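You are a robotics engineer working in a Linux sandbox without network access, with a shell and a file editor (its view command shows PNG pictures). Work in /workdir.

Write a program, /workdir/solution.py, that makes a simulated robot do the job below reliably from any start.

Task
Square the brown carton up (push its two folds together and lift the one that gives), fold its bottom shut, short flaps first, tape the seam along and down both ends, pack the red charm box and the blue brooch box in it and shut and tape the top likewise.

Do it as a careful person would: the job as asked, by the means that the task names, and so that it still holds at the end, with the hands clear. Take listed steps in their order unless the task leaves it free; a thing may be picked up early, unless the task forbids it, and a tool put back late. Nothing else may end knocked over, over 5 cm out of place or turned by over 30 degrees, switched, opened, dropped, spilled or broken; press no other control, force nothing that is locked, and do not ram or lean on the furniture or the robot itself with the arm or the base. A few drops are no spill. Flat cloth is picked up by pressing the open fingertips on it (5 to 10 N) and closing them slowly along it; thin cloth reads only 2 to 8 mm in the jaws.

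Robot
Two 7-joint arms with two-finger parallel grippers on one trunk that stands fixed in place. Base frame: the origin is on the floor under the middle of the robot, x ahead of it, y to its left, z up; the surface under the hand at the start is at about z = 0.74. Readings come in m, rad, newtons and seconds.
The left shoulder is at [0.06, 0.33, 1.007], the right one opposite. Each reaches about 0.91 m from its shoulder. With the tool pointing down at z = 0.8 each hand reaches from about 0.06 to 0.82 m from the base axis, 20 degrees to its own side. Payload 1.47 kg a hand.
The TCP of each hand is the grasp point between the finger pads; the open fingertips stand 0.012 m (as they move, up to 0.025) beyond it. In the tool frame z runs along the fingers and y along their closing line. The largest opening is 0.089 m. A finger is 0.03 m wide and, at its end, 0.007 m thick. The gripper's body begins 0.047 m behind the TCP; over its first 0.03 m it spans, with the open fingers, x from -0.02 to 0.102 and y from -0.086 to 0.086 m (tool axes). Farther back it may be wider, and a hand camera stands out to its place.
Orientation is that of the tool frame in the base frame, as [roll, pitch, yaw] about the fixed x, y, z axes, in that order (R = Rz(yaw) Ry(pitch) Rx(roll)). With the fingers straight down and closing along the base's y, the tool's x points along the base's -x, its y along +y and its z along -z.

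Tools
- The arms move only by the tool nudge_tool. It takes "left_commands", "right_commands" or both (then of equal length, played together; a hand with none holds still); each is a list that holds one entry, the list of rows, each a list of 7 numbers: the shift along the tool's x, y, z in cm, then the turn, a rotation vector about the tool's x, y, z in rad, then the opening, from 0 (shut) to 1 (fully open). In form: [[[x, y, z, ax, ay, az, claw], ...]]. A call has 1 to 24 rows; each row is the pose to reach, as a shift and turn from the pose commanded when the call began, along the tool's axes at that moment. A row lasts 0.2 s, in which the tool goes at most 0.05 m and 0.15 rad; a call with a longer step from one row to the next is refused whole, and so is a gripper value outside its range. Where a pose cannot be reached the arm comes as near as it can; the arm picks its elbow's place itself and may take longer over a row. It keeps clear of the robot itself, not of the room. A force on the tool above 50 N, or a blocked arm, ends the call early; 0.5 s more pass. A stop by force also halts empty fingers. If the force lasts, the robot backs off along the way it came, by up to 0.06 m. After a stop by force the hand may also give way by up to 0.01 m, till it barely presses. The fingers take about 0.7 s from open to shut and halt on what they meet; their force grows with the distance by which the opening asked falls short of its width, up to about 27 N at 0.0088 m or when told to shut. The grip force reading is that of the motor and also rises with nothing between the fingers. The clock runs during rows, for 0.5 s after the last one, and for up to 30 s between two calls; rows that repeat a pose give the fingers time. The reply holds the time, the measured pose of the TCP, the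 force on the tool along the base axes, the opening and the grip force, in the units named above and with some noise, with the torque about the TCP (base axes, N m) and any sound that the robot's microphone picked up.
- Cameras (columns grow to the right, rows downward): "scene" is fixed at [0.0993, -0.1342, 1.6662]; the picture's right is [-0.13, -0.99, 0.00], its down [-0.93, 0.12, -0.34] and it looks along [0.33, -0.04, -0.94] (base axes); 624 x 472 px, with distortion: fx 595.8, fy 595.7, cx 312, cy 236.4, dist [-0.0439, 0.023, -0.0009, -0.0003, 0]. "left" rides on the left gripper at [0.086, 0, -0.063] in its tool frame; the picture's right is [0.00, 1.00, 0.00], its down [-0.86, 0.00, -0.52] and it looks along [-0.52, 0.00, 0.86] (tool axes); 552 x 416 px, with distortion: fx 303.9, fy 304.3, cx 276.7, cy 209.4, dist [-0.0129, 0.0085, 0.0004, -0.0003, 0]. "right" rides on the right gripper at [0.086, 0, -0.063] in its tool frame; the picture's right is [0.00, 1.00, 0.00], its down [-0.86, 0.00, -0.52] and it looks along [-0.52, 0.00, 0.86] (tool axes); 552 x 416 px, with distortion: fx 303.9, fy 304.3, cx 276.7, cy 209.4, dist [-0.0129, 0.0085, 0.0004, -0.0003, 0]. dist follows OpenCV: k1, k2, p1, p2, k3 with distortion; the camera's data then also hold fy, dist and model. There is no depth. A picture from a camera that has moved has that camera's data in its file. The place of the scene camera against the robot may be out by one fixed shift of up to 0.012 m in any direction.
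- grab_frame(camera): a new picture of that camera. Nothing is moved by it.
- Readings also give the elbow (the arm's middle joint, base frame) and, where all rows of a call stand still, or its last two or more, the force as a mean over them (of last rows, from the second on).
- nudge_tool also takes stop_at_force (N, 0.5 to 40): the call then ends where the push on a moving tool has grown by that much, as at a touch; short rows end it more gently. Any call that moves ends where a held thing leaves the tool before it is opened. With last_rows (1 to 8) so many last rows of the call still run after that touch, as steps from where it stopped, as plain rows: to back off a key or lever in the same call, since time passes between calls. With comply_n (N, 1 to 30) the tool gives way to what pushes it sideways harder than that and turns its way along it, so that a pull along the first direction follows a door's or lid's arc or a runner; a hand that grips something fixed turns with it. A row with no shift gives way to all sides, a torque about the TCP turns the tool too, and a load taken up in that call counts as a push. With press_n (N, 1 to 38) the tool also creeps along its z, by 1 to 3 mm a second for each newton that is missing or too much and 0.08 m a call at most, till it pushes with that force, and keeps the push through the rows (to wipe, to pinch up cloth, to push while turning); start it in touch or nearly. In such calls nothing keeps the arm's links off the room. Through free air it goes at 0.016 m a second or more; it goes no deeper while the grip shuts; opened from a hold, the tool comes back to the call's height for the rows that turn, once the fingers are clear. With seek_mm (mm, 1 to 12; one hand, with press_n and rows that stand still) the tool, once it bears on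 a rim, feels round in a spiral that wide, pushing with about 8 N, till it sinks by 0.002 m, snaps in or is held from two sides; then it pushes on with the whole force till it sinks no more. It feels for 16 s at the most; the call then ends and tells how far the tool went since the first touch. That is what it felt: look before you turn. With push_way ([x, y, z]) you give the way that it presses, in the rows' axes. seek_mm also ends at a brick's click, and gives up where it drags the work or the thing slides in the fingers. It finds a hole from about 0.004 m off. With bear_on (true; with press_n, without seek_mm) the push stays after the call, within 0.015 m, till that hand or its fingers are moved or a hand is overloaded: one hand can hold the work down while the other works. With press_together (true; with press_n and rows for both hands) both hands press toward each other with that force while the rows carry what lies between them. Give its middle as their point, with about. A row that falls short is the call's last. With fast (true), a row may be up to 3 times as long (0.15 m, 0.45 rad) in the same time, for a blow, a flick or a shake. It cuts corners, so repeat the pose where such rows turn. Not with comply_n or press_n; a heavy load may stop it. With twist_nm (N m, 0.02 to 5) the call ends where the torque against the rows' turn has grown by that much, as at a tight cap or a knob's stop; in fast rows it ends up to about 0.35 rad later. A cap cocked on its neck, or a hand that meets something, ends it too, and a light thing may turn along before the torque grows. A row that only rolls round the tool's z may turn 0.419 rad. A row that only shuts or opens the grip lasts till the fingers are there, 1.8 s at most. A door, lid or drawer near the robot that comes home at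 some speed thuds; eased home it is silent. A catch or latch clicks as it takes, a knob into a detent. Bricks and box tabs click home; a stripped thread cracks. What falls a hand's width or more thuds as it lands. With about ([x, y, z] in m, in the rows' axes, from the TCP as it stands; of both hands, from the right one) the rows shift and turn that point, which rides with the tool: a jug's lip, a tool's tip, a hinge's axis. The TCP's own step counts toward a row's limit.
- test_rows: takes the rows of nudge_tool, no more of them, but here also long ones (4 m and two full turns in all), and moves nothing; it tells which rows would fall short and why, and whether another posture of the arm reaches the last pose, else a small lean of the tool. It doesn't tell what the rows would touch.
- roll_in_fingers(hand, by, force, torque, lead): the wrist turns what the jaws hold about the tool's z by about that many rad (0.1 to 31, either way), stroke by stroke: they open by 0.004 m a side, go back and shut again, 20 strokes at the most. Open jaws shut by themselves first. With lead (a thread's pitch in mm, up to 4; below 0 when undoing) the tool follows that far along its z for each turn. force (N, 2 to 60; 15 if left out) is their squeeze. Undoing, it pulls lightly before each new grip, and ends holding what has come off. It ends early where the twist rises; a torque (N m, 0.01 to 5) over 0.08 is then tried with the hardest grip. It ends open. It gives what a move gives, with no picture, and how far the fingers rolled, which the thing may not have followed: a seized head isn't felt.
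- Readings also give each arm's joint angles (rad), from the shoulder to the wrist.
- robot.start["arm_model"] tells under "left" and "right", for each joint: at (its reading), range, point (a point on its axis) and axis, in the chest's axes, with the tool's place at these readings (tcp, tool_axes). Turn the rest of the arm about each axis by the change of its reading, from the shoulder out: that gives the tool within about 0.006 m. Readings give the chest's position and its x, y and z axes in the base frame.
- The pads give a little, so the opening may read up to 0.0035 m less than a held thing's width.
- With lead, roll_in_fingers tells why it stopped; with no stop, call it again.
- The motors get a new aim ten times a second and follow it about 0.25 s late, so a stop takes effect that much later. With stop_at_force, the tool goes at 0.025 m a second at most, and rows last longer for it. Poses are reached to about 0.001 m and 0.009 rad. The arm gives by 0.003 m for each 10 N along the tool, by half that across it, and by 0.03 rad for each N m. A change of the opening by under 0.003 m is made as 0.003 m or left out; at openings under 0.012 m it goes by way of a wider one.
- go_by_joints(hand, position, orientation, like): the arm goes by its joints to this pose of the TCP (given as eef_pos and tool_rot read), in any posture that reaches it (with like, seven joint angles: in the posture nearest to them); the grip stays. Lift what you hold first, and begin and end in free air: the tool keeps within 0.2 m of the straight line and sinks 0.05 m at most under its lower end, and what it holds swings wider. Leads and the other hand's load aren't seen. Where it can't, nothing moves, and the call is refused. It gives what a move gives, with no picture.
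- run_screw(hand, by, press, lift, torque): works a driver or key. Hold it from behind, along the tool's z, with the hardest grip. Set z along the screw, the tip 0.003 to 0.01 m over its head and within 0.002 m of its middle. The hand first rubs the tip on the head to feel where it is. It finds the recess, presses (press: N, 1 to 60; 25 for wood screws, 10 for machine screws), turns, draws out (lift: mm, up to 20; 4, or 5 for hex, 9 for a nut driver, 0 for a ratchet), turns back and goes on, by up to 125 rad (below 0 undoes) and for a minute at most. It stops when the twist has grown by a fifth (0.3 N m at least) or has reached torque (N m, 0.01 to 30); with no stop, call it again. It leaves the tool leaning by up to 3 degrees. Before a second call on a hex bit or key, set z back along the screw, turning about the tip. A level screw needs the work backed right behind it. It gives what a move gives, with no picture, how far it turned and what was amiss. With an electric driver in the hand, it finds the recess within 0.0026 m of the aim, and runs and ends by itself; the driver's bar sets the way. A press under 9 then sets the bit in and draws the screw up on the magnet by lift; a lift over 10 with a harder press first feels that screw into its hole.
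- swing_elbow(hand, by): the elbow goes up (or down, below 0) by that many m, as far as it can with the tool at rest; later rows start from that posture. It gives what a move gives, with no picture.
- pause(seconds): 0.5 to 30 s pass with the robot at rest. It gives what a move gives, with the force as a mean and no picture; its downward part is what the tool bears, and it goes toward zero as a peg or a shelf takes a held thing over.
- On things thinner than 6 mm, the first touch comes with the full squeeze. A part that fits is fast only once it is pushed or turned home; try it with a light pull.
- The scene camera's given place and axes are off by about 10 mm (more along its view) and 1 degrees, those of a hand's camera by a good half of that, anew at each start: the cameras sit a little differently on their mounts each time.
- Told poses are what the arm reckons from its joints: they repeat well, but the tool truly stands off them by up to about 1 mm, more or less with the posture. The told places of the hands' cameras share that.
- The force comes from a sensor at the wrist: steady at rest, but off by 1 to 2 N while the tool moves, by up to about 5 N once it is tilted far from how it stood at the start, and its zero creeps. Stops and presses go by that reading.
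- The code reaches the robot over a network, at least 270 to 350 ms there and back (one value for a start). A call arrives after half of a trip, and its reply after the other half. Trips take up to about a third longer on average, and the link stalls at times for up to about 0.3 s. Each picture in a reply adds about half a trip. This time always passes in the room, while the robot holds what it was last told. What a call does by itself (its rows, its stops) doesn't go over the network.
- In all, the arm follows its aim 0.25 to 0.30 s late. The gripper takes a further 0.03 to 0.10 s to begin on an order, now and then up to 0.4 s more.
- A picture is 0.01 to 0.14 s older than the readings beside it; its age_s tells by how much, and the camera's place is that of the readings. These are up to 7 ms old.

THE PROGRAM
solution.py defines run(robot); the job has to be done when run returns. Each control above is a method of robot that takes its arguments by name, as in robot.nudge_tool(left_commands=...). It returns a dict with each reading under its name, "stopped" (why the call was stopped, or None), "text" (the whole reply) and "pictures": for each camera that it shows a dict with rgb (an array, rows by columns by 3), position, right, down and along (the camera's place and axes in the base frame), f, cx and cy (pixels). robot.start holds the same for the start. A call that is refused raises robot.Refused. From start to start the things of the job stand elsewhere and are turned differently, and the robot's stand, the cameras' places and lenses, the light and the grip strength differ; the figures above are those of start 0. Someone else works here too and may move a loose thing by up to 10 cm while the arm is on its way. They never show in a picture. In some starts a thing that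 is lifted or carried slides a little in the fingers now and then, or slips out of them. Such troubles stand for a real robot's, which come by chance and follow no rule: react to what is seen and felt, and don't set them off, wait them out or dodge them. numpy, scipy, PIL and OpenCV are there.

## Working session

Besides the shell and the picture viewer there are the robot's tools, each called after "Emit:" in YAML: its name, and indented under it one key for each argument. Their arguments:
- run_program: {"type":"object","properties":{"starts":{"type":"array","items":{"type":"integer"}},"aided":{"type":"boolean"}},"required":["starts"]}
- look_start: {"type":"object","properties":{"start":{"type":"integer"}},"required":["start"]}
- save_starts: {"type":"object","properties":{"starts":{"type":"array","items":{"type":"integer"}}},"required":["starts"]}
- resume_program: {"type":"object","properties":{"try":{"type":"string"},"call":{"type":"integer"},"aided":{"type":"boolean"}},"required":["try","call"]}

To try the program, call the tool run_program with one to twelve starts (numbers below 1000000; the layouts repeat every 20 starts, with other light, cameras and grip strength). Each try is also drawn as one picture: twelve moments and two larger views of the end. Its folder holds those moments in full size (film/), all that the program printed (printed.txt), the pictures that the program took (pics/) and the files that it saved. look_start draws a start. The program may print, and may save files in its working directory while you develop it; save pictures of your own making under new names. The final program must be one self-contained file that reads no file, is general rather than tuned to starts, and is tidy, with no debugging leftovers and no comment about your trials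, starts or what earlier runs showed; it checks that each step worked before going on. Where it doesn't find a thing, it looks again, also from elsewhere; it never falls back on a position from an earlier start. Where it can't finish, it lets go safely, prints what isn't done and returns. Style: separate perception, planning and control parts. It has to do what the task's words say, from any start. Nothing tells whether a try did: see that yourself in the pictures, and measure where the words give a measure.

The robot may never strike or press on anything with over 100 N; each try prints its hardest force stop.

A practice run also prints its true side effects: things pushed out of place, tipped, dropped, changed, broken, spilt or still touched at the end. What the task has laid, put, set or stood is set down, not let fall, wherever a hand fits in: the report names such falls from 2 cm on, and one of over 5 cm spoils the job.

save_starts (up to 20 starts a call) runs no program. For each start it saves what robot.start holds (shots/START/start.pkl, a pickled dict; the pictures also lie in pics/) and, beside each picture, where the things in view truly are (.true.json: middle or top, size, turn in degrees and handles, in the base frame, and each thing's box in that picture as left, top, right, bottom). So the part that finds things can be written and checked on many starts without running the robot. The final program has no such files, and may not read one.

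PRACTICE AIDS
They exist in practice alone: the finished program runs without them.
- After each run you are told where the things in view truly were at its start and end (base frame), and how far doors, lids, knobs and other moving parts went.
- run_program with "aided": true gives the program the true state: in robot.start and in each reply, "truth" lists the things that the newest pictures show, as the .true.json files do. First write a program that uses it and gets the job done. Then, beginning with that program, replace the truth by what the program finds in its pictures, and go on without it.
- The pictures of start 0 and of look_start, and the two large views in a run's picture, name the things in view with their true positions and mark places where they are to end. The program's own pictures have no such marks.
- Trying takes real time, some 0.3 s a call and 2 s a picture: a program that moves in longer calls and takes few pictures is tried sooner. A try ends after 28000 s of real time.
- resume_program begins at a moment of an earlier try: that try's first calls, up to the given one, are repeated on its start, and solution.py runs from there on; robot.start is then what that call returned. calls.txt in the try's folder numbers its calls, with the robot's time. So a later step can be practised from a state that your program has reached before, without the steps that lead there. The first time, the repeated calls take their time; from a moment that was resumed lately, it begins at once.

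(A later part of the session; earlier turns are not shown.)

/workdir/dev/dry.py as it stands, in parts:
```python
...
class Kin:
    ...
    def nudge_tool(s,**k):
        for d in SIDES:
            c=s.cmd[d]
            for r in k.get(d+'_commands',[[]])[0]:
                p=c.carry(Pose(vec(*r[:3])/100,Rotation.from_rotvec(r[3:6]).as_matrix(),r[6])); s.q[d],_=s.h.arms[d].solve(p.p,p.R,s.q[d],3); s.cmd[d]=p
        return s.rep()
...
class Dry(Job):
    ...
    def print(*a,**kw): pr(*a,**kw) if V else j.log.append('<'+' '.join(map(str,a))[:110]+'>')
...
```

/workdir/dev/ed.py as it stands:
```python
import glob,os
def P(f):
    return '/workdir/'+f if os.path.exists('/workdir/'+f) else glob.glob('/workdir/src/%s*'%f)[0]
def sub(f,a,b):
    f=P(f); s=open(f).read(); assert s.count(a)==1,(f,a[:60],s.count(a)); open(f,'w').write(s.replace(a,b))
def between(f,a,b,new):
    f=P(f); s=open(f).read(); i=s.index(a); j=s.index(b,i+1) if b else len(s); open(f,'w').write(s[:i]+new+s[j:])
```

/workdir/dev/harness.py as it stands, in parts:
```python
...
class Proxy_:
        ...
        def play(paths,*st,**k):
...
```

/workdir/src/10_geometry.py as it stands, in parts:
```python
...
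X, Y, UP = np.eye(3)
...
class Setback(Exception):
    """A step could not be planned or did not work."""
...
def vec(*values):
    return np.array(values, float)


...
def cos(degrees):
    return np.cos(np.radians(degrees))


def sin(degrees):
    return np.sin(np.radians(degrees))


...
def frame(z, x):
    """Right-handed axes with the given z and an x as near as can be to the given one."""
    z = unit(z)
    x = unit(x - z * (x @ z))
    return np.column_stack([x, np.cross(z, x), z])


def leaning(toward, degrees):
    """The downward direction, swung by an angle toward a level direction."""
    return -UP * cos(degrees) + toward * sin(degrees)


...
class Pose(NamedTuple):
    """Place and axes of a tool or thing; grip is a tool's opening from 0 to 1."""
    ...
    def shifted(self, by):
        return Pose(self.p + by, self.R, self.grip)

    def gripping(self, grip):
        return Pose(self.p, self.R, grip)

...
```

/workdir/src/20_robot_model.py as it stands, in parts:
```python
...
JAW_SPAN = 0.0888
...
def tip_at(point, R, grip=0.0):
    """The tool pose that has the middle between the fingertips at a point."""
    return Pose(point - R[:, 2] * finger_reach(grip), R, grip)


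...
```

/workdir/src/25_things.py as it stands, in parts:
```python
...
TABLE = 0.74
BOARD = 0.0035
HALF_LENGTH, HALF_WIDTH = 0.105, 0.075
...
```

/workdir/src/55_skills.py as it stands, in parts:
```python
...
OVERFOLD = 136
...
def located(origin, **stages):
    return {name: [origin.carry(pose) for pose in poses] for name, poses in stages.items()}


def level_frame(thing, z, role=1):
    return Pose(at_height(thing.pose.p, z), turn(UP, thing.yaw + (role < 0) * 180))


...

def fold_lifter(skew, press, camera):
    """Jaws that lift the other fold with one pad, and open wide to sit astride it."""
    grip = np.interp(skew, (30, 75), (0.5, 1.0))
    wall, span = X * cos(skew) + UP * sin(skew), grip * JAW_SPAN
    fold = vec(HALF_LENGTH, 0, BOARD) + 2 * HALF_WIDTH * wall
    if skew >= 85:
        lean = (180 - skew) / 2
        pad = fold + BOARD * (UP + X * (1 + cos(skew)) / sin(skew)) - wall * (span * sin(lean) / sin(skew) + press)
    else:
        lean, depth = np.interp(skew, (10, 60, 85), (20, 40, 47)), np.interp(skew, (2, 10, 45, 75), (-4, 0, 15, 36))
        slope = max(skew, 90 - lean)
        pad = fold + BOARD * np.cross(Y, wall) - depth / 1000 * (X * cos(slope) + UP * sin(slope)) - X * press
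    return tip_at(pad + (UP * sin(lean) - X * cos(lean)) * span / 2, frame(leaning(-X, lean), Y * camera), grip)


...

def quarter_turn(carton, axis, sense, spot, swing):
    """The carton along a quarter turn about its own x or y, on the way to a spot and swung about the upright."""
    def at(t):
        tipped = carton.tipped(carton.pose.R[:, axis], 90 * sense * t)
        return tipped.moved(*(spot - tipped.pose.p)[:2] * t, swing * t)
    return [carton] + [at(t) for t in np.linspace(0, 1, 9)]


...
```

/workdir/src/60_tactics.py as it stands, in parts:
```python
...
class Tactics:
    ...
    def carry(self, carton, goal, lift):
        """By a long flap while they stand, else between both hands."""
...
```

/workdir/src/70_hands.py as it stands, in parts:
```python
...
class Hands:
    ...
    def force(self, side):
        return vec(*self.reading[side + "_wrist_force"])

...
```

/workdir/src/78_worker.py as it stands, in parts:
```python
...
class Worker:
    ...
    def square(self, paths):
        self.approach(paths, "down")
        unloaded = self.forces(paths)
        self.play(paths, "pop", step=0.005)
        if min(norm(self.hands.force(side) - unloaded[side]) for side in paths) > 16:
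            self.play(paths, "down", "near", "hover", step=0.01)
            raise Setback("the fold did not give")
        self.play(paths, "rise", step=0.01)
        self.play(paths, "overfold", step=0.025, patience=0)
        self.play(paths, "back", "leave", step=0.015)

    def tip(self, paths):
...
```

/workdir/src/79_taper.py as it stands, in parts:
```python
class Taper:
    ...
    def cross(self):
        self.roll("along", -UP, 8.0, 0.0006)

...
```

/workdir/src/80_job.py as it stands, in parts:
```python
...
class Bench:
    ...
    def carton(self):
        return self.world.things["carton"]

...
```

View /workdir/runs/058_start35/film.png

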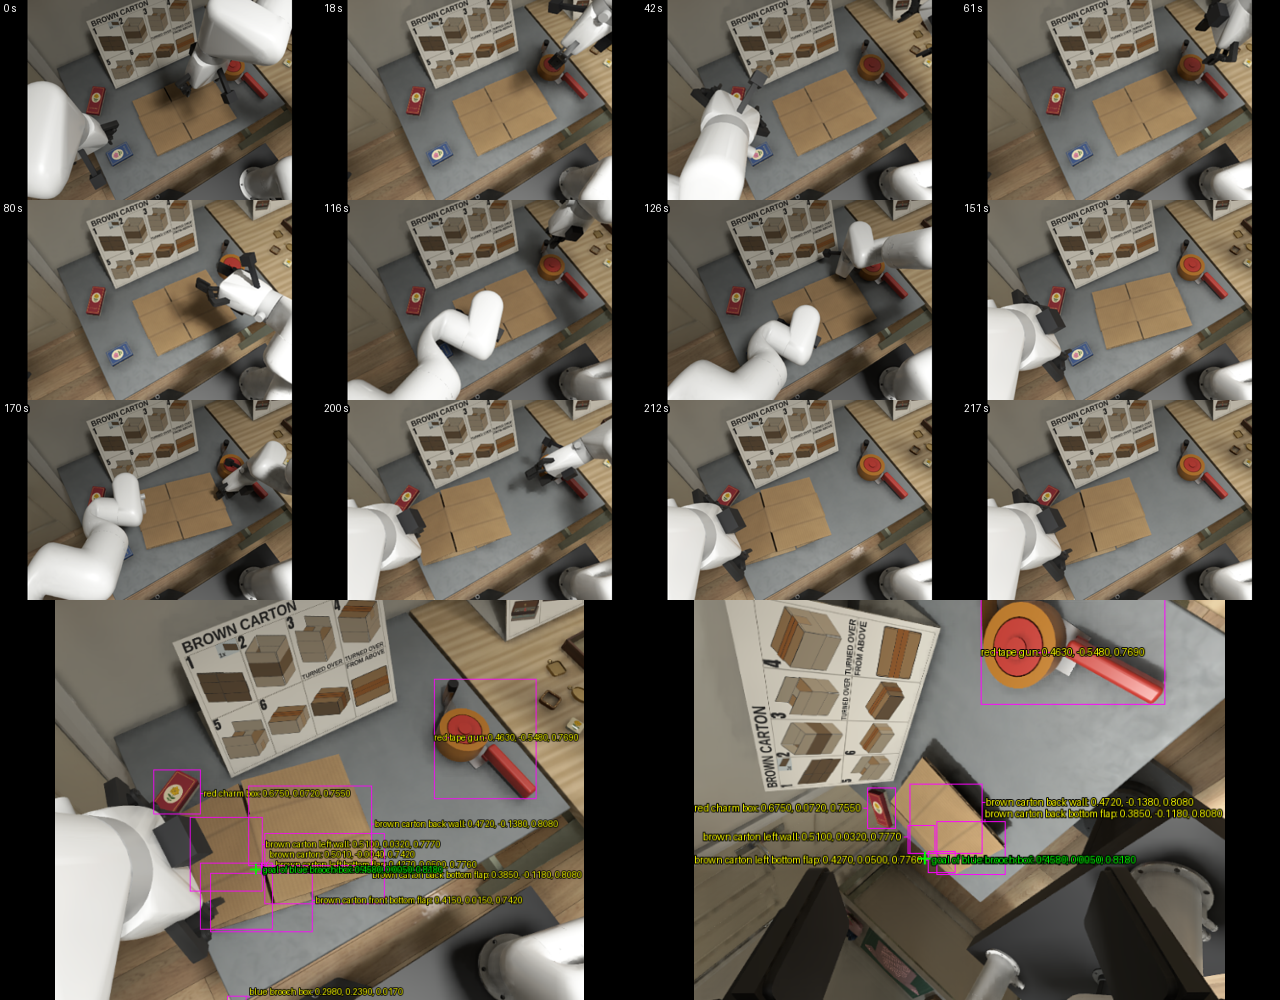

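```bash
cd /workdir; python3 - <<'E'
import glob,re,numpy as np
for d in sorted(glob.glob('runs/05[128]_*')):
    q=[l.split() for l in open(d+'/q.txt')]
    X=[(int(w[0]),w[1],np.array(w[2:],float)) for w in q]
    if len(X[0][2])<22: continue
    # first pause with one jaw at 44.5
    for i,(n,k,x) in enumerate(X):
        if k=='pause' and (abs(x[10]-.0445)<.001 or abs(x[21]-.0445)<.001): break
    lif=1 if abs(x[21]-.0445)<.001 else 0
    z=x
    f=lambda x,s:(x-z)[7+11*s:10+11*s]
    out=[]
    for n2,k,x in X[i+1:i+9]:
        if k=='go_by_joints': break
        a,b=f(x,1-lif),f(x,lif); out.append('%.0f|%.0f,%.0f'%(np.hypot(*a[:2]),np.hypot(*b[:2]),b[2]))
    st=[(int(m[1])-n,m[2]) for m in re.finditer(r'#(\d+) nudge_tool stopped in row (\d+)',open(d+'/log.txt').read()) if n<int(m[1])<n+12]
    print(d[5:],' '.join(out),st)
E
grep -h "last " runs/058_start{22,29,36,43}/log.txt | awk '{printf "%s %s %s; ", $3,$(NF-1),$NF} END{print ""}'
```

```text
carton s0.69 d4; carton s0.73 d3; carton s0.61 d5; carton s0.79 d1; carton s0.92 d2; carton s0.69 d2; tape s0.45 d51; tape s0.47 d48; tape s0.50 d55; tape s0.49 d55; tape s0.51 d2; carton s0.60 d10; carton s0.81 d1; carton s0.88 d1; red s0.97 d2; blue s0.79 d0; carton s0.75 d0; carton s0.97 d1; carton s0.67 d2; tape s0.53 d7; carton s0.73 d1; carton s0.80 d2; carton s0.83 d1; carton s0.85 d1; carton s0.66 d4; carton s0.87 d0; tape s0.66 d63; tape s0.65 d61; tape s0.62 d2; carton s0.85 d1; carton s0.72 d2; carton s0.88 d3; red s1.00 d51; red s1.00 d1; blue s0.87 d0; carton s0.75 d2; carton s0.71 d1; carton s0.85 d1; tape s0.60 d8; carton s0.76 d1; carton s0.74 d2; carton s0.66 d3; carton s0.79 d1; carton s0.86 d2; carton s0.69 d0; tape s0.50 d0; carton s0.63 d7; carton s0.88 d2; carton s0.89 d6; red s0.80 d2; blue s0.73 d2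; carton s0.69 d2; carton s0.95 d1; carton s0.71 d0; tape s0.50 d1; carton s0.50 d8; carton s0.56 d3; carton s0.52 d4; carton s0.68 d5; carton s0.83 d3; carton s0.59 d1; tape s0.52 d1; carton s0.68 d2; carton s0.68 d8; carton s0.98 d1; red s0.62 d2; blue s0.54 d4; blue s0.40 d16; blue s0.51 d2; carton s0.68 d3; carton s0.78 d3; carton s0.56 d1; tape s0.51 d1; Traceback (most recent call last):
  File "<stdin>", line 3, in <module>
FileNotFoundError: [Errno 2] No such file or directory: 'runs/051_start10/q.txt'
```

```bash
cd /workdir; cat > dev/sq.py <<'E'
import glob,re,sys,numpy as np
for d in sorted(glob.glob('runs/%s*'%sys.argv[1])):
    q=[l.split() for l in open(d+'/q.txt')]
    X=[(int(w[0]),w[1],np.array(w[2:],float)) for w in q]
    if len(X[0][2])<22: continue
    for i,(n,k,x) in enumerate(X):
        if k=='pause' and (abs(x[10]-.0445)<.001 or abs(x[21]-.0445)<.001): break
    lif=1 if abs(x[21]-.0445)<.001 else 0
    z=x
    f=lambda x,s:(x-z)[7+11*s:10+11*s]
    out=[]
    for n2,k,x in X[i+1:i+14]:
        if k=='go_by_joints': break
        a,b=f(x,1-lif),f(x,lif); out.append('%.0f|%.0f,%.0f'%(np.hypot(*a[:2]),np.hypot(*b[:2]),b[2]))
    st=[(int(m[1])-n,m[2]) for m in re.finditer(r'#(\d+) nudge_tool stopped in row (\d+)',open(d+'/log.txt').read()) if n<int(m[1])<n+12]
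    print(d[5:],' '.join(out),st)
E
python3 dev/sq.py '05[2-8]'; for d in runs/052_*; do awk '/^\[1\]/,/^\[2\]/' $d/log.txt | grep -E "15.0|stopped" | sed 's/ the held.*//; s/nudge_tool stopped in//' | tr -s ' ' | tr '\n' ' '; echo; done
```

```text
052_start11 10|13,3 2|2,1 2|4,8 3|4,14 0|3,13 0|1,3 0|0,0 [(6, '12')]
052_start14 10|10,2 3|2,1 4|3,7 4|4,13 0|3,12 0|1,1 0|0,-0 [(6, '10')]
052_start15 9|12,3 2|2,2 3|4,8 1|2,2 1|2,3 1|1,3 1|2,4 1|4,11 1|2,3 1|4,13 1|1,0 2|0,0 1|0,0 [(4, '1'), (5, '1'), (6, '1'), (7, '1'), (9, '1'), (11, '3')]
052_start17 10|12,3 4|2,1 4|4,9 4|5,16 0|4,16 1|0,1 1|0,0 [(6, '13')]
052_start18 10|12,3 1|3,0 2|5,8 2|5,13 2|3,12 1|0,1 2|1,-0 [(6, '12')]
052_start19 9|11,2 2|2,0 4|6,10 3|6,14 1|3,14 0|1,1 1|0,0 [(6, '12')]
052_start20 10|12,3 2|2,1 3|3,10 3|5,16 0|3,15 0|1,0 0|1,0 []
052_start21 7|8,1 2|2,1 3|3,8 3|4,12 3|4,15 1|2,14 0|1,1 1|1,-0 [(7, '10')]
052_start23 9|11,2 2|2,0 2|4,9 3|5,15 0|4,14 1|0,-0 1|0,-0 []
052_start24 9|12,3 2|2,0 2|2,7 2|2,2 2|1,2 2|1,2 2|1,3 2|3,10 2|5,15 2|1,3 2|3,16 2|0,-0 2|0,-0 [(4, '1'), (5, '1'), (6, '1'), (7, '1'), (10, '5')]
052_start32 9|10,2 1|2,-0 2|4,8 2|2,1 2|2,2 1|2,2 1|1,2 1|3,9 1|2,1 1|4,13 0|1,3 0|5,16 0|0,-0 [(4, '1'), (5, '1'), (6, '1'), (7, '1'), (9, '1'), (11, '5')]
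052_start6 10|12,2 2|3,0 3|5,8 2|3,1 1|3,3 2|3,3 1|2,3 1|3,9 2|4,14 1|2,3 0|2,3 1|2,3 0|2,3 [(4, '1'), (5, '1'), (6, '1'), (7, '1'), (10, '4'), (11, '3')]
 #100 bear r 13.7/15.0 in 1 by 4 o46.8   #102 row 12 (right hand): 
 #72 bear r 13.2/15.0 in 1 by 4 o47.3   #74 row 10 (right hand): 
 #95 row 1 (right hand):  #96 row 1 (right hand):  #97 row 1 (right hand):  #98 row 1 (right hand):  #100 row 1 (right hand):  #101 bear r 12.9/15.0 in 7 by 2 o46.5   #102 row 3 (right hand): 
 #117 bear r 16.1/15.0 in 1 by 4 o46.4   #119 row 13 (right hand): 
 #102 bear r 13.2/15.0 in 1 by 4 o46.1   #104 row 12 (right hand): 
 #99 bear r 14.4/15.0 in 1 by 3 o46.3   #101 row 12 (right hand): 
 #94 bear r 15.9/15.0 in 1 by 3 o46.0  
 #105 bear r 14.7/15.0 in 2 by 6 o46.4   #107 row 10 (right hand): 
 #99 bear r 14.9/15.0 in 1 by 3 o45.1  
 #102 row 1 (right hand):  #103 row 1 (right hand):  #104 row 1 (right hand):  #105 row 1 (right hand):  #107 bear r 14.8/15.0 in 6 by 3 o47.1   #108 row 5 (right hand): 
 #98 row 1 (right hand):  #99 row 1 (right hand):  #100 row 1 (right hand):  #101 row 1 (right hand):  #103 row 1 (right hand):  #104 bear r 13.4/15.0 in 7 by 3 o46.0   #105 row 5 (right hand): 
 #71 row 1 (right hand):  #72 row 1 (right hand):  #73 row 1 (right hand):  #74 row 1 (right hand):  #76 bear r 14.0/15.0 in 6 by 4 o47.7   #77 row 4 (right hand):  #78 row 3 (right hand):  #79 row 3 (right hand):  #80 row 3 (right hand): Could not square the carton up yet: stopped in row 3 (right hand):  #82 row 3 (right hand):  #120 row 15 (right hand): the force on the tool changed by as mu  #149 row 14 (left hand): the force on the tool changed by as muc  #173 bear r 12.9/15.0 in 1 by 4 o46.7   #175 row 13 (right hand): Traceback (most recent call last):
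  File "/workdir/dev/sq.py", line 3, in <module>
    q=[l.split() for l in open(d+'/q.txt')]
                          ~~~~^^^^^^^^^^^^
FileNotFoundError: [Errno 2] No such file or directory: 'runs/053_start15/q.txt'
```

```bash
cd /workdir; sed -n 90,97p runs/052_start15/calls.txt | cut -c1-150; grep -n "^9[4-6] " runs/052_start15/odd.txt | cut -c1-400; cat > solution.py <<'E'
import numpy as np
from scipy.spatial.transform import Rotation
def run(robot):
    rep=robot.start
    def go(by,claws):
        nonlocal rep
        R=Rotation.from_euler('xyz',rep['right_tool_rot']).as_matrix(); n=len(claws)
        rep=robot.nudge_tool(right_commands=[[[*(R.T@np.array(by)*100*(k+1)/n).tolist(),0,0,0,c] for k,c in enumerate(claws)]])
        print(claws,np.round(rep['right_wrist_force'],1),rep['right_opening'],rep['right_gripper_force'],(rep['stopped'] or '')[:22])
    go([0,0,-.004],[.54])
    go([0,0,-.001],[.54])
    go([0,0,.02],[.58]*4)
    go([0,0,-.02],[.58]*4)
    go([0,0,.02],[.58]*4)
    go([0,0,-.01],[.58]*4)
    go([0,0,.02],[.59]*4)
    go([0,0,-.01],[.59]*4)
    go([0,0,.02],[.68]*4)
E
```

```text
90 161.7 s nudge_tool
91 163.1 s pause
92 167.7 s nudge_tool
93 171.8 s nudge_tool
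94 173.2 s nudge_tool
95 174.8 s nudge_tool
96 176.7 s nudge_tool
97 178.3 s nudge_tool
20:94 left joints allow a turn about the tool's z of: [3.84, -3.665] | right joints allow a turn about the tool's z of: [3.665, -2.443]
21:95 right joints allow a turn about the tool's z of: [3.665, -2.443]
22:96 right joints allow a turn about the tool's z of: [3.665, -2.443]
```

Emit:
resume_program:
  try: "052_start15"
  call: 94

```text
start 15: the program ran to its end; ended at 189 s after 9 calls; force stops 0; side effects: carton right is still touched; carton left is still touched; picture: runs/059_start15/film.png
truly, at the start (base frame, m): brown carton middle [0.447, -0.182, 0.742], turned -95.0 degrees; red charm box middle [0.649, 0.037, 0.755], turned -127.0 degrees; brown carton inside top [0.403, -0.179, 0.818], turned -95.0 degrees; blue brooch box middle [0.405, 0.05, 0.757], turned 0.0 degrees; brown carton back wall middle [0.435, -0.332, 0.751], turned to 178.0 degrees (shut 90.0, open 0.0); brown carton back bottom flap middle [0.346, -0.324, 0.751], turned to 0.0 degrees (shut 90.0, open 0.0); brown carton left wall middle [0.45, -0.152, 0.748], turned to 2.0 degrees (shut 90.0, open 0.0); brown carton front bottom flap middle [0.359, -0.175, 0.742], turned to 0.0 degrees (shut 90.0, open 0.0); brown carton left bottom flap middle [0.365, -0.145, 0.748], turned to 0.0 degrees (shut 90.0, open 0.0); brown carton back top flap middle [0.523, -0.339, 0.751], turned to 0.0 degrees (shut 90.0, open 0.0); brown carton front top flap middle [0.536, -0.19, 0.742], turned to 0.0 degrees (shut 90.0, open 0.0); brown carton left top flap middle [0.535, -0.16, 0.748], turned to 0.0 degrees (shut 90.0, open 0.0); carton leaflet middle [0.757, -0.269, 0.873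], turned -91.0 degrees; red tape gun middle [0.463, -0.548, 0.769], turned 4.0 degrees
truly, at the end (base frame, m): brown carton middle [0.461, -0.17, 0.759], turned -104.0 degrees; red charm box middle [0.649, 0.037, 0.755], turned -127.0 degrees; blue brooch box middle [0.405, 0.05, 0.757], turned 0.0 degrees; brown carton left wall middle [0.486, -0.072, 0.819], turned to 77.4 degrees (shut 90.0, open 0.0); brown carton right wall middle [0.434, -0.276, 0.852], turned to 77.4 degrees (shut 90.0, open 0.0); brown carton back wall middle [0.459, -0.178, 0.912], turned to 102.6 degrees (shut 90.0, open 0.0); brown carton left top flap middle [0.569, -0.093, 0.819], turned to 0.0 degrees (shut 90.0, open 0.0); brown carton left bottom flap middle [0.404, -0.051, 0.819], turned to 0.4 degrees (shut 90.0, open 0.0); brown carton right bottom flap middle [0.352, -0.256, 0.852], turned to -0.0 degrees (shut 90.0, open 0.0); brown carton right top flap middle [0.517, -0.297, 0.852], turned to -0.1 degrees (shut 90.0, open 0.0); brown carton back bottom flap middle [0.373, -0.156, 0.912], turned to 0.0 degrees (shut 90.0, open 0.0); brown carton back top flap middle [0.545, -0.2, 0.912], turned to 0.5 degrees (shut 90.0, open 0.0); brown carton front top flap middle [0.547, -0.192, 0.759], turned to 0.1 degrees (shut 90.0, open 0.0); brown carton front bottom flap middle [0.375, -0.148, 0.759], turned to 0.0 degrees (shut 90.0, open 0.0); red tape gun middle [0.463, -0.548, 0.769], turned 4.0 degrees; carton leaflet middle [0.757, -0.269, 0.873], turned -91.0 degrees
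truly, parts that move: brown carton back wall turns from 90 (shut) to 0 (open) degrees: 178 at the start, 87.9 to 178 on the way, 102.6 at the end; brown carton back bottom flap turns from 90 (shut) to 0 (open) degrees: 0 at the start, 0 to 0 on the way, 0 at the end; brown carton left wall turns from 90 (shut) to 0 (open) degrees: 2 at the start, 2 to 92.1 on the way, 77.4 at the end; brown carton front bottom flap turns from 90 (shut) to 0 (open) degrees: 0 at the start, 0 to 0 on the way, 0 at the end; brown carton left bottom flap turns from 90 (shut) to 0 (open) degrees: 0 at the start, 0 to 0.4 on the way, 0.4 at the end; brown carton back top flap turns from 90 (shut) to 0 (open) degrees: 0 at the start, 0 to 0.5 on the way, 0.5 at the end; brown carton front top flap turns from 90 (shut) to 0 (open) degrees: 0 at the start, 0 to 0.1 on the way, 0.1 at the end; brown carton left top flap turns from 90 (shut) to 0 (open) degrees: 0 at the start, 0 to 0 on the way, 0 at the end
[0.54] [-3.1 -2.1 12.4] 0.0505 5.0 
[0.54] [-3.9 -1.7 14.7] 0.0508 6.1 
[0.58, 0.58, 0.58, 0.58] [-0.6 -1.   0.7] 0.0528 0.4 
[0.58, 0.58, 0.58, 0.58] [-4.1 -1.6 13.4] 0.0541 7.6 
[0.58, 0.58, 0.58, 0.58] [-0.4 -1.7  1. ] 0.0521 0.4 stopped in row 4 (righ
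[0.58, 0.58, 0.58, 0.58] [-0.5 -1.4  0.9] 0.0525 1.3 
[0.59, 0.59, 0.59, 0.59] [-0.6 -0.9  0.7] 0.0521 0.1 
[0.59, 0.59, 0.59, 0.59] [-0.3 -1.3  0.8] 0.0521 0.7 
[0.68, 0.68, 0.68, 0.68] [-0.3 -0.8  0.5] 0.0604 0.5
```

```bash
cd /workdir; python3 - <<'E'
s=open('solution.py').read()
s=s[:s.index("    go([0,0,-.004]")]+'''    go([0,0,-.005],[.54])
    for c in (.565,.577,.582,.583):
        go([0,0,.02],[c]*4)
        go([0,0,-.02],[c]*4)
'''
open('solution.py','w').write(s)
E
```

```text
(no output)
```

Emit:
resume_program:
  try: "052_start15"
  call: 94

```text
start 15: the program ran to its end; ended at 190 s after 9 calls; force stops 0; side effects: carton back is still touched; carton left is still touched; picture: runs/060_start15/film.png
truly, at the start (base frame, m): brown carton middle [0.447, -0.182, 0.742], turned -95.0 degrees; red charm box middle [0.649, 0.037, 0.755], turned -127.0 degrees; brown carton inside top [0.403, -0.179, 0.818], turned -95.0 degrees; blue brooch box middle [0.405, 0.05, 0.757], turned 0.0 degrees; brown carton back wall middle [0.435, -0.332, 0.751], turned to 178.0 degrees (shut 90.0, open 0.0); brown carton back bottom flap middle [0.346, -0.324, 0.751], turned to 0.0 degrees (shut 90.0, open 0.0); brown carton left wall middle [0.45, -0.152, 0.748], turned to 2.0 degrees (shut 90.0, open 0.0); brown carton front bottom flap middle [0.359, -0.175, 0.742], turned to 0.0 degrees (shut 90.0, open 0.0); brown carton left bottom flap middle [0.365, -0.145, 0.748], turned to 0.0 degrees (shut 90.0, open 0.0); brown carton back top flap middle [0.523, -0.339, 0.751], turned to 0.0 degrees (shut 90.0, open 0.0); brown carton front top flap middle [0.536, -0.19, 0.742], turned to 0.0 degrees (shut 90.0, open 0.0); brown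 carton left top flap middle [0.535, -0.16, 0.748], turned to 0.0 degrees (shut 90.0, open 0.0); carton leaflet middle [0.757, -0.269, 0.873], turned -91.0 degrees; red tape gun middle [0.463, -0.548, 0.769], turned 4.0 degrees
truly, at the end (base frame, m): brown carton middle [0.461, -0.172, 0.742], turned -104.0 degrees; red charm box middle [0.649, 0.037, 0.755], turned -127.0 degrees; blue brooch box middle [0.405, 0.05, 0.757], turned 0.0 degrees; brown carton left wall middle [0.488, -0.067, 0.819], turned to 90.7 degrees (shut 90.0, open 0.0); brown carton right wall middle [0.435, -0.274, 0.819], turned to 90.7 degrees (shut 90.0, open 0.0); brown carton left top flap middle [0.57, -0.088, 0.819], turned to 0.0 degrees (shut 90.0, open 0.0); brown carton left bottom flap middle [0.405, -0.046, 0.819], turned to 0.4 degrees (shut 90.0, open 0.0); brown carton back wall middle [0.462, -0.17, 0.895], turned to 89.3 degrees (shut 90.0, open 0.0); brown carton right bottom flap middle [0.353, -0.253, 0.819], turned to -0.0 degrees (shut 90.0, open 0.0); brown carton right top flap middle [0.517, -0.295, 0.819], turned to -0.1 degrees (shut 90.0, open 0.0); brown carton back bottom flap middle [0.376, -0.148, 0.895], turned to 0.0 degrees (shut 90.0, open 0.0); brown carton back top flap middle [0.548, -0.192, 0.895], turned to 0.5 degrees (shut 90.0, open 0.0); brown carton front top flap middle [0.547, -0.194, 0.742], turned to 0.1 degrees (shut 90.0, open 0.0); brown carton front bottom flap middle [0.375, -0.15, 0.742], turned to 0.0 degrees (shut 90.0, open 0.0); red tape gun middle [0.463, -0.548, 0.769], turned 4.0 degrees; carton leaflet middle [0.757, -0.269, 0.873], turned -91.0 degrees
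truly, parts that move: brown carton back wall turns from 90 (shut) to 0 (open) degrees: 178 at the start, 87.7 to 178 on the way, 89.3 at the end; brown carton back bottom flap turns from 90 (shut) to 0 (open) degrees: 0 at the start, 0 to 0 on the way, 0 at the end; brown carton left wall turns from 90 (shut) to 0 (open) degrees: 2 at the start, 2 to 92.3 on the way, 90.7 at the end; brown carton front bottom flap turns from 90 (shut) to 0 (open) degrees: 0 at the start, 0 to 0 on the way, 0 at the end; brown carton left bottom flap turns from 90 (shut) to 0 (open) degrees: 0 at the start, 0 to 0.4 on the way, 0.4 at the end; brown carton back top flap turns from 90 (shut) to 0 (open) degrees: 0 at the start, 0 to 0.5 on the way, 0.5 at the end; brown carton front top flap turns from 90 (shut) to 0 (open) degrees: 0 at the start, 0 to 0.1 on the way, 0.1 at the end; brown carton left top flap turns from 90 (shut) to 0 (open) degrees: 0 at the start, 0 to 0 on the way, 0 at the end
[0.54] [-4.3 -2.1 14. ] 0.0508 5.3 
[0.565, 0.565, 0.565, 0.565] [-0.5 -1.4  0.3] 0.0488 1.2 
[0.565, 0.565, 0.565, 0.565] [-5.1 -0.7 15.1] 0.0508 6.3 
[0.577, 0.577, 0.577, 0.577] [-0.5 -0.9  0.7] 0.0525 0.9 
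[0.577, 0.577, 0.577, 0.577] [-4.  -0.5 12.8] 0.0541 7.9 
[0.582, 0.582, 0.582, 0.582] [-0.8 -1.7  0.8] 0.0515 0.6 stopped in row 4 (righ
[0.582, 0.582, 0.582, 0.582] [-4.3  0.3 12.9] 0.0531 6.3 
[0.583, 0.583, 0.583, 0.583] [-0.5 -1.1  0.4] 0.0515 0.5 
[0.583, 0.583, 0.583, 0.583] [-4.6  0.2 13.6] 0.0535 6.0
```

```bash
cd /workdir; python3 - <<'E'
exec(open('dev/ed.py').read())
between('55','def fold_lifter','def quarter_turn','''def fold_lifter(skew, press, camera, grip=0.5):
    """Half-open jaws that lift the other fold with one pad and come to sit astride it."""
    wall, span = X * cos(skew) + UP * sin(skew), grip * JAW_SPAN
    fold = vec(HALF_LENGTH, 0, BOARD) + 2 * HALF_WIDTH * wall
    if skew >= 85:
        lean = (180 - skew) / 2
        pad = fold + BOARD * (UP + X * (1 + cos(skew)) / sin(skew)) - wall * (span * sin(lean) / sin(skew) + press)
    else:
        lean, depth = np.interp(skew, (10, 60, 85), (20, 40, 47)), np.interp(skew, (2, 10, 45, 75), (-4, 0, 15, 24))
        slope = max(skew, 90 - lean)
        pad = fold + BOARD * np.cross(Y, wall) - depth / 1000 * (X * cos(slope) + UP * sin(slope)) - X * press
    return tip_at(pad + (UP * sin(lean) - X * cos(lean)) * span / 2, frame(leaning(-X, lean), Y * camera), grip)


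def squaring(carton, role, camera):
    """Push the folds together while one is lifted, then fold past square, for the card springs back.

    The backing finger has to make way for that, so the lifting hand first pins the carton to the table.
    Its jaws open a little further at each stage, or the robot would take the fold for a held thing.
    """
    def astride(grip, skews, presses):
        return [hand(skew, press, grip=grip) for skew, press in np.broadcast(skews, presses)]

    origin = level_frame(carton, TABLE).carry(Pose(-X * HALF_WIDTH * cos(carton.skew), np.eye(3)))
    hand = partial(fold_lifter if role > 0 else fold_stop, camera=camera)
    steps = (((2, 0.004), (8, 0.012), (12, 0.016), (20, 0.011), (30, 0.004)),
             ((45, 0.002), (60, 0.001), (75, 0.001), (90, 0.0)))
    ready = hand(np.clip(carton.skew, 2, 80), -0.008)
    near = ready.shifted(-ready.R[:, 2] * np.interp(carton.skew, (2, 30), (0.02, 0.05)))
    pop, rise = ([hand(skew, press) for skew, press in part if skew > carton.skew - 3] for part in steps)
    if role > 0:
        skews = np.r_[92, 92, 94, np.linspace(100, OVERFOLD, 7)]
        pin = astride(0.54, (90, 92), (0.0, 0.011))
        overfold = astride(0.58, skews, np.interp(skews, (100, 125), (0.011, 0.003)))
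        back = astride(0.62, np.linspace(OVERFOLD, 85, 6), 0.002)
        leave = [back[-1].shifted((X + UP) * d).gripping(0.66) for d in (0.008, 0.075)]
    else:
        clear = [rise[-1].shifted(by) for by in ((UP - X) * 0.03, vec(-0.13, 0, 0.17))]
        pin, overfold, back, leave = rise[-1:] * 2, rise[-1:] + clear + clear[-1:] * 7, clear[-1:] * 6, clear[-1:] * 2
    return located(origin, hover=[near.shifted(UP * 0.08)], near=[near], down=[ready], pop=pop or [ready], rise=rise,
                   pin=pin, overfold=overfold, back=back, leave=leave)


''')
sub('78','''        self.play(paths, "overfold", step=0.025, patience=0)
        self.play(paths, "back", "leave", step=0.015)
''','''        self.play(paths, "pin", step=0.005)
        if max(self.hands.force(side)[2] - unloaded[side][2] for side in paths) < 9:
            raise Setback("the hand did not pin the carton")
        self.play(paths, "overfold")
        self.play(paths, "back", step=0.015)
        self.play(paths, "leave", step=0.015)
''')
E
cat src/40_watching.py; sed -n 1,135p src/35_finding.py; cat dev/pt.py
```

```text
# ======================================================================================
# Perception: keeping track
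# ======================================================================================

ENOUGH_SUPPORT = {"carton": 0.6, "tape gun": 0.55, "red box": 0.4, "blue box": 0.4}


def believed(sighting):
    return sighting.support >= ENOUGH_SUPPORT[sighting.thing.name]


class Eyes:
    """Takes pictures and corrects them by what is known of each camera."""

    def __init__(self, hands):
        self.hands, self.mounts, self.greys = hands, {}, {}

    def calibrate(self, views):
        self.mounts = calibrate(views)
        for camera, mount in self.mounts.items():
            self.greys[camera] = table_tint([view.correct(mount, (0, 0)) for view in views if view.camera == camera])
        for view in views:
            self.corrected(view)

    def corrected(self, view):
        return view.correct(self.mounts[view.camera], self.greys[view.camera])

    def look(self, *cameras):
        return [self.corrected(self.hands.picture(camera)) for camera in cameras or ("scene", *SIDES)]


def first_world(views):
    """The table and all that is on it, from pictures alone."""
    table = find_table(views)
    leaflet = table and find_leaflet(views, table)
    if not table:
        raise Setback("the table was not found")
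    world = World(table, leaflet or [Block.between((0.34, 0, 0), (TABLE_DEPTH, table.width, TABLE + 0.28), table.pose)])
    for thing in (Carton.flat(), Box.lying("red"), Box.lying("blue"), Gun.lying()):
        sighting = find(views, thing, table)
        if not believed(sighting):
            raise Setback(f"the {thing.name} was not found")
        world.things[thing.name] = sighting.thing
    world.things["carton"] = right_way_round(views, world.things["carton"]).thing
    return world


def unhidden(views, world, thing):
    """The views, blind where the carton may hide another thing."""
    return views if thing.name == "carton" else [view.without(world.things["carton"].blocks()) for view in views]


def follow_up(views, world, guesses, anywhere=False):
    """The best sighting of a thing that is in one of some states: where it is expected, near there, or anywhere."""
    def best_of(sightings):
        return max(sightings, key=lambda s: s.support - 4 * bare_share(views, s.thing) + 0.04 * (s is sightings[0]))

    def doubtful(sighting):
        return sighting.support < ENOUGH_SUPPORT[sighting.thing.name] + 0.15

    views = unhidden(views, world, guesses[0])
    best = best_of([refine(views, guess) for guess in guesses])
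    if doubtful(best):
        best = best_of([find(views, guess, world.table, 0.13, 60) for guess in guesses])
    if anywhere and doubtful(best):
        best = best_of([best] + [find(views, guess, world.table) for guess in guesses + guesses[0].upsets()])
    return best


# ======================================================================================
# Perception: finding things
# ======================================================================================

CELL = 0.004


class Sighting(NamedTuple):
    """support is the share of the thing's outline that the pictures bear out."""
    thing: Thing
    support: float


def find_table(views):
    """The grey top, from its near edge and its sides."""
    xs, ys = np.arange(0.0, 1.3, 0.005), np.arange(-1.0, 0.8, 0.005)
    grid = level_grid(xs, ys, TABLE)
    bright = [view.sample(view.shade[..., 1], view.project(grid)) for view in views]
    greys = [colour_at([view], "grey", grid) for view in views]
    total = 0
    for shade, (grey, seen) in zip(bright, greys):
        usual = shade[(grey > 0.5) & (grid[..., 0] > 0.25) & (grid[..., 0] < 0.7)]
        if len(usual):
            total = total + grey * (shade > np.median(usual) - 0.55)
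    top = np.float32(total / np.maximum(sum(seen for _, seen in greys), 1))

    def step(profile):
        return np.convolve(profile, np.r_[np.ones(4), 0, -np.ones(4)] / 4, "same")

    best = None
    for yaw in np.arange(-20, 20.1, 0.5):
        turned = grid @ turn(UP, yaw).T
        image = View.sample(top, (turned[..., 1::-1] - (ys[0], xs[0])) / 0.005)
        across, along = step(image[(xs > 0.3) & (xs < 0.7)].mean(0)), step(image[:, (ys > -0.45) & (ys < 0.15)].mean(1))
        near = np.argmax(along * (xs > 0.16) * (xs < 0.55))
        right, left = np.argmax(across * (ys < -0.25)), np.argmin(across * (ys > 0))
        sharpness = along[near] + across[right] - across[left]
        if best is None or sharpness > best[0]:
            pose = Pose(turn(UP, yaw) @ vec(xs[near], ys[right], 0), turn(UP, yaw))
            best = sharpness, Table(pose, ys[left] - ys[right])
    return best[1] if best[0] > 0.9 else None


def find_leaflet(views, table):
    """Blocks round the leaflet that stands at the back, from the features on its face."""
    i, j, a, b = matched_rays(views)
    p, R = np.array([view.pose.p for view in views]), np.array([view.pose.R for view in views])
    a, b, base = np.einsum("nij,nj->ni", R[i], a), np.einsum("nij,nj->ni", R[j], b), p[j] - p[i]
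    normal = np.cross(a, b)
    points = p[i] + a * ((np.cross(base, b) * normal).sum(1) / (normal ** 2).sum(1))[:, None]
    sure = (norm(normal) > 0.2) & (np.abs((base * unit(normal)).sum(1)) < 0.002)
    points = points[sure & (points[:, 2] > TABLE + 0.02) & (points[:, 2] < TABLE + 0.3) & (table.inset(points) > 0)]
    if len(points) < 30:
        return None
    terms = np.c_[np.ones(len(points)), points[:, 1], points[:, 2] - TABLE]
    picks = np.random.default_rng(0).integers(len(points), size=(200, 3))
    planes = (np.linalg.pinv(terms[picks]) @ points[picks, :1])[..., 0]
    face = np.abs(planes @ terms.T - points[:, 0]) < 0.005
    face = face[face.sum(1).argmax()]
    foot, drift, slant = np.linalg.lstsq(terms[face], points[face, 0], rcond=None)[0]
    axes = frame(UP, vec(1, -drift, 0))
    sideways = np.percentile((points[face] - vec(foot, 0, 0)) @ axes[:, 1], (0.5, 99.5))
    half = max(LEAFLET_SIZE[1] / 2, LEAFLET_SIZE[1] - 0.02 - np.ptp(sideways) / 2)
    stand = Pose(vec(foot, 0, TABLE) + axes[:, 1] * sideways.mean(), axes)
    lean = np.degrees(np.arctan(slant * axes[0, 0]))
    front = Pose(stand.p, axes @ turn(vec(0, 1, 0), lean))
    return [Block.between((0, -half, 0), (0.06, half, LEAFLET_SIZE[2] / cos(lean)), front),
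            Block.between((0.1, -half, 0), (LEAFLET_SIZE[0], half, LEAFLET_SIZE[2] * 0.75), stand)]


def likely_places(views, thing, centre, reach, yaws, table, count):
    """The thing at the few places and turns where its colours fit best."""
    marks = thing.marks()
    pad = int(max(norm(mark.points).max() for mark in marks) / CELL) + 2
    cells = 2 * int(reach / CELL / 2)
    xs, ys = (c + CELL * np.arange(-cells - pad, cells + pad + 1) for c in centre[:2])
    scores = np.zeros((len(yaws), cells + 1, cells + 1), np.float32)
    for mark in marks:
        grid = level_grid(xs, ys, mark.z)
        image = np.float32(colour_at(views, mark.colour, grid)[0] * (table.inset(grid) > -0.03))
        image = cv2.GaussianBlur(image, (0, 0), 0.8) * (mark.weight / len(mark.points))
        for score, yaw in zip(scores, yaws):
            for i, j in np.round(mark.points @ turn(UP, yaw)[:2, :2].T / CELL).astype(int) + pad:
                score += image[i:i + 2 * cells + 1:2, j:j + 2 * cells + 1:2]
    places = []
    for _ in range(count):
        k, i, j = np.unravel_index(scores.argmax(), scores.shape)
        if scores[k, i, j] > 0.2:
            places.append(thing.placed(vec(xs[pad + 2 * i], ys[pad + 2 * j]), yaws[k]))
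        scores[np.abs(wrap(yaws - yaws[k])) < 9, max(i - 1, 0):i + 2, max(j - 1, 0):j + 2] = 0
    return places


def outline(view, solids):
    """Points along the solids' outline in a view: two vertex numbers, share, outward normal, colour."""
    vertices = np.concatenate([solid.vertices for solid in solids])
    pixels, depths = np.float32(view.project(vertices)), (vertices - view.pose.p) @ view.pose.R[:, 2]
    covered = {solid.colour: np.zeros(view.clear.shape, np.uint8) for solid in solids}
    rows, first = [], 0
    for solid in solids:
        own = slice(first, first + len(solid.vertices))
        ring, first = first + cv2.convexHull(pixels[own], returnPoints=False)[:, 0], own.stop
        if depths[own].min() < 0.02:
            continue
        cv2.fillConvexPoly(covered[solid.colour], np.int32(pixels[ring] * 16), 1, cv2.LINE_8, 4)
        for a, b in zip(ring, np.roll(ring, -1)):
            dx, dy = pixels[b] - pixels[a]
            count = int(np.hypot(dx, dy) / 6 + 0.6)
            rows += [(a, b, (k + 0.5) / count, dy, -dx, list(covered).index(solid.colour)) for k in range(count)]
    rows = np.array(rows).reshape(-1, 6)
    a, b, share, normals = rows[:, 0].astype(int), rows[:, 1].astype(int), rows[:, 2:3], unit(rows[:, 3:5])
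    colours = np.array(list(covered))[rows[:, 5].astype(int)]
    at = view.project(vertices[a] * (1 - share) + vertices[b] * share)
    keep = np.minimum(view.sample(view.clear, at + 5 * normals), view.sample(view.clear, at - 5 * normals)) > 0.99
    for colour, mask in covered.items():
        keep &= (colours != colour) | (view.sample(mask, at + 2.2 * normals) + view.sample(mask, at + 5 * normals) == 0)
    return a[keep], b[keep], share[keep], normals[keep], colours[keep]


def nearest_edges(view, at, normals, colours, window):
    """How many pixels outward the colour really ends, and how clearly."""
    offsets = np.arange(-window - 4, window + 4.1, 0.5)
    pixels = at[:, None] + normals[:, None] * offsets[:, None]
    tangents = normals[:, None, ::-1] * (1, -1)
    rgb = 1 + sum(view.sample(view.soft, pixels + k * tangents) for k in (-1.5, 0, 1.5)) / 3
    like = np.zeros(pixels.shape[:2])
    for colour in set(colours):
        like[colours == colour] = view.sample(view.likeness(colour), pixels[colours == colour])
    change, usual = rgb[:, 10:-6] - rgb[:, 6:-10], rgb[:, 8:-8]
    lighter = (change * unit(usual)).sum(-1)
    strength = np.hypot(norm(change - lighter[..., None] * unit(usual)), 0.2 * lighter) / norm(usual)
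    inside = np.maximum.reduce([like[:, k:k - 16] for k in (0, 2, 4)])
    clarity = strength * inside * view.sample(view.clear, pixels[:, 8:-8] + 3 * normals[:, None]) * (1 - 0.85 * np.maximum(like[:, 13:-3], like[:, 15:-1]))
    peak = (clarity / (1 + (offsets[8:-8] / (1.5 * window)) ** 2)).argmax(1)
    near = strength * (np.abs(np.arange(strength.shape[1]) - peak[:, None]) <= 3)
exec(open('/workdir/dev/ld.py').read()); exec(open('/workdir/dev/harness.py').read().split('def run(robot)')[0])
def state(r,k): return loads_(open(glob.glob('/workdir/runs/%s/state_%02d.pkl'%(r if r[-1]=='/' else r+'*',k),recursive=True)[0],'rb').read())
def rec(r,n):
    d=loads_(open(glob.glob('/workdir/runs/%s/v%04d.pkl'%(r if r[-1]=='/' else r+'*',n),recursive=True)[0],'rb').read())
    v=View(d['camera'],{**d['pic'],'rgb':cv2.imdecode(d['pic']['rgb'],1)},d['spheres'])
    if d['mounts']: v.correct(d['mounts'][v.camera],d['greys'][v.camera])
    d['view']=v; return d
def draw(v,*things,col=(0,255,0)):
    im=v.rgb.copy()
    for th in things:
        S=th.solids(); V=np.concatenate([s.vertices for s in S]); a,b,sh,n,c=outline(v,S)
        for p in v.project(V[a]*(1-sh)+V[b]*sh): cv2.circle(im,(int(p[0]+.5),int(p[1]+.5)),1,col,-1)
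    return im
def ns(r): return [int(x[-8:-4]) for x in sorted(glob.glob('/workdir/runs/%s/v[0-9]*.pkl'%r))]
def lines(r,*keys): return [(int(l.split('#')[1].split()[0]),l.strip()) for l in open('/workdir/runs/'+r+'/log.txt') if '#' in l and all(k in l for k in keys)]
def runs(p): return [x.split('/')[-1]+'/' for x in sorted(glob.glob('/workdir/runs/%s*'%p))]
```

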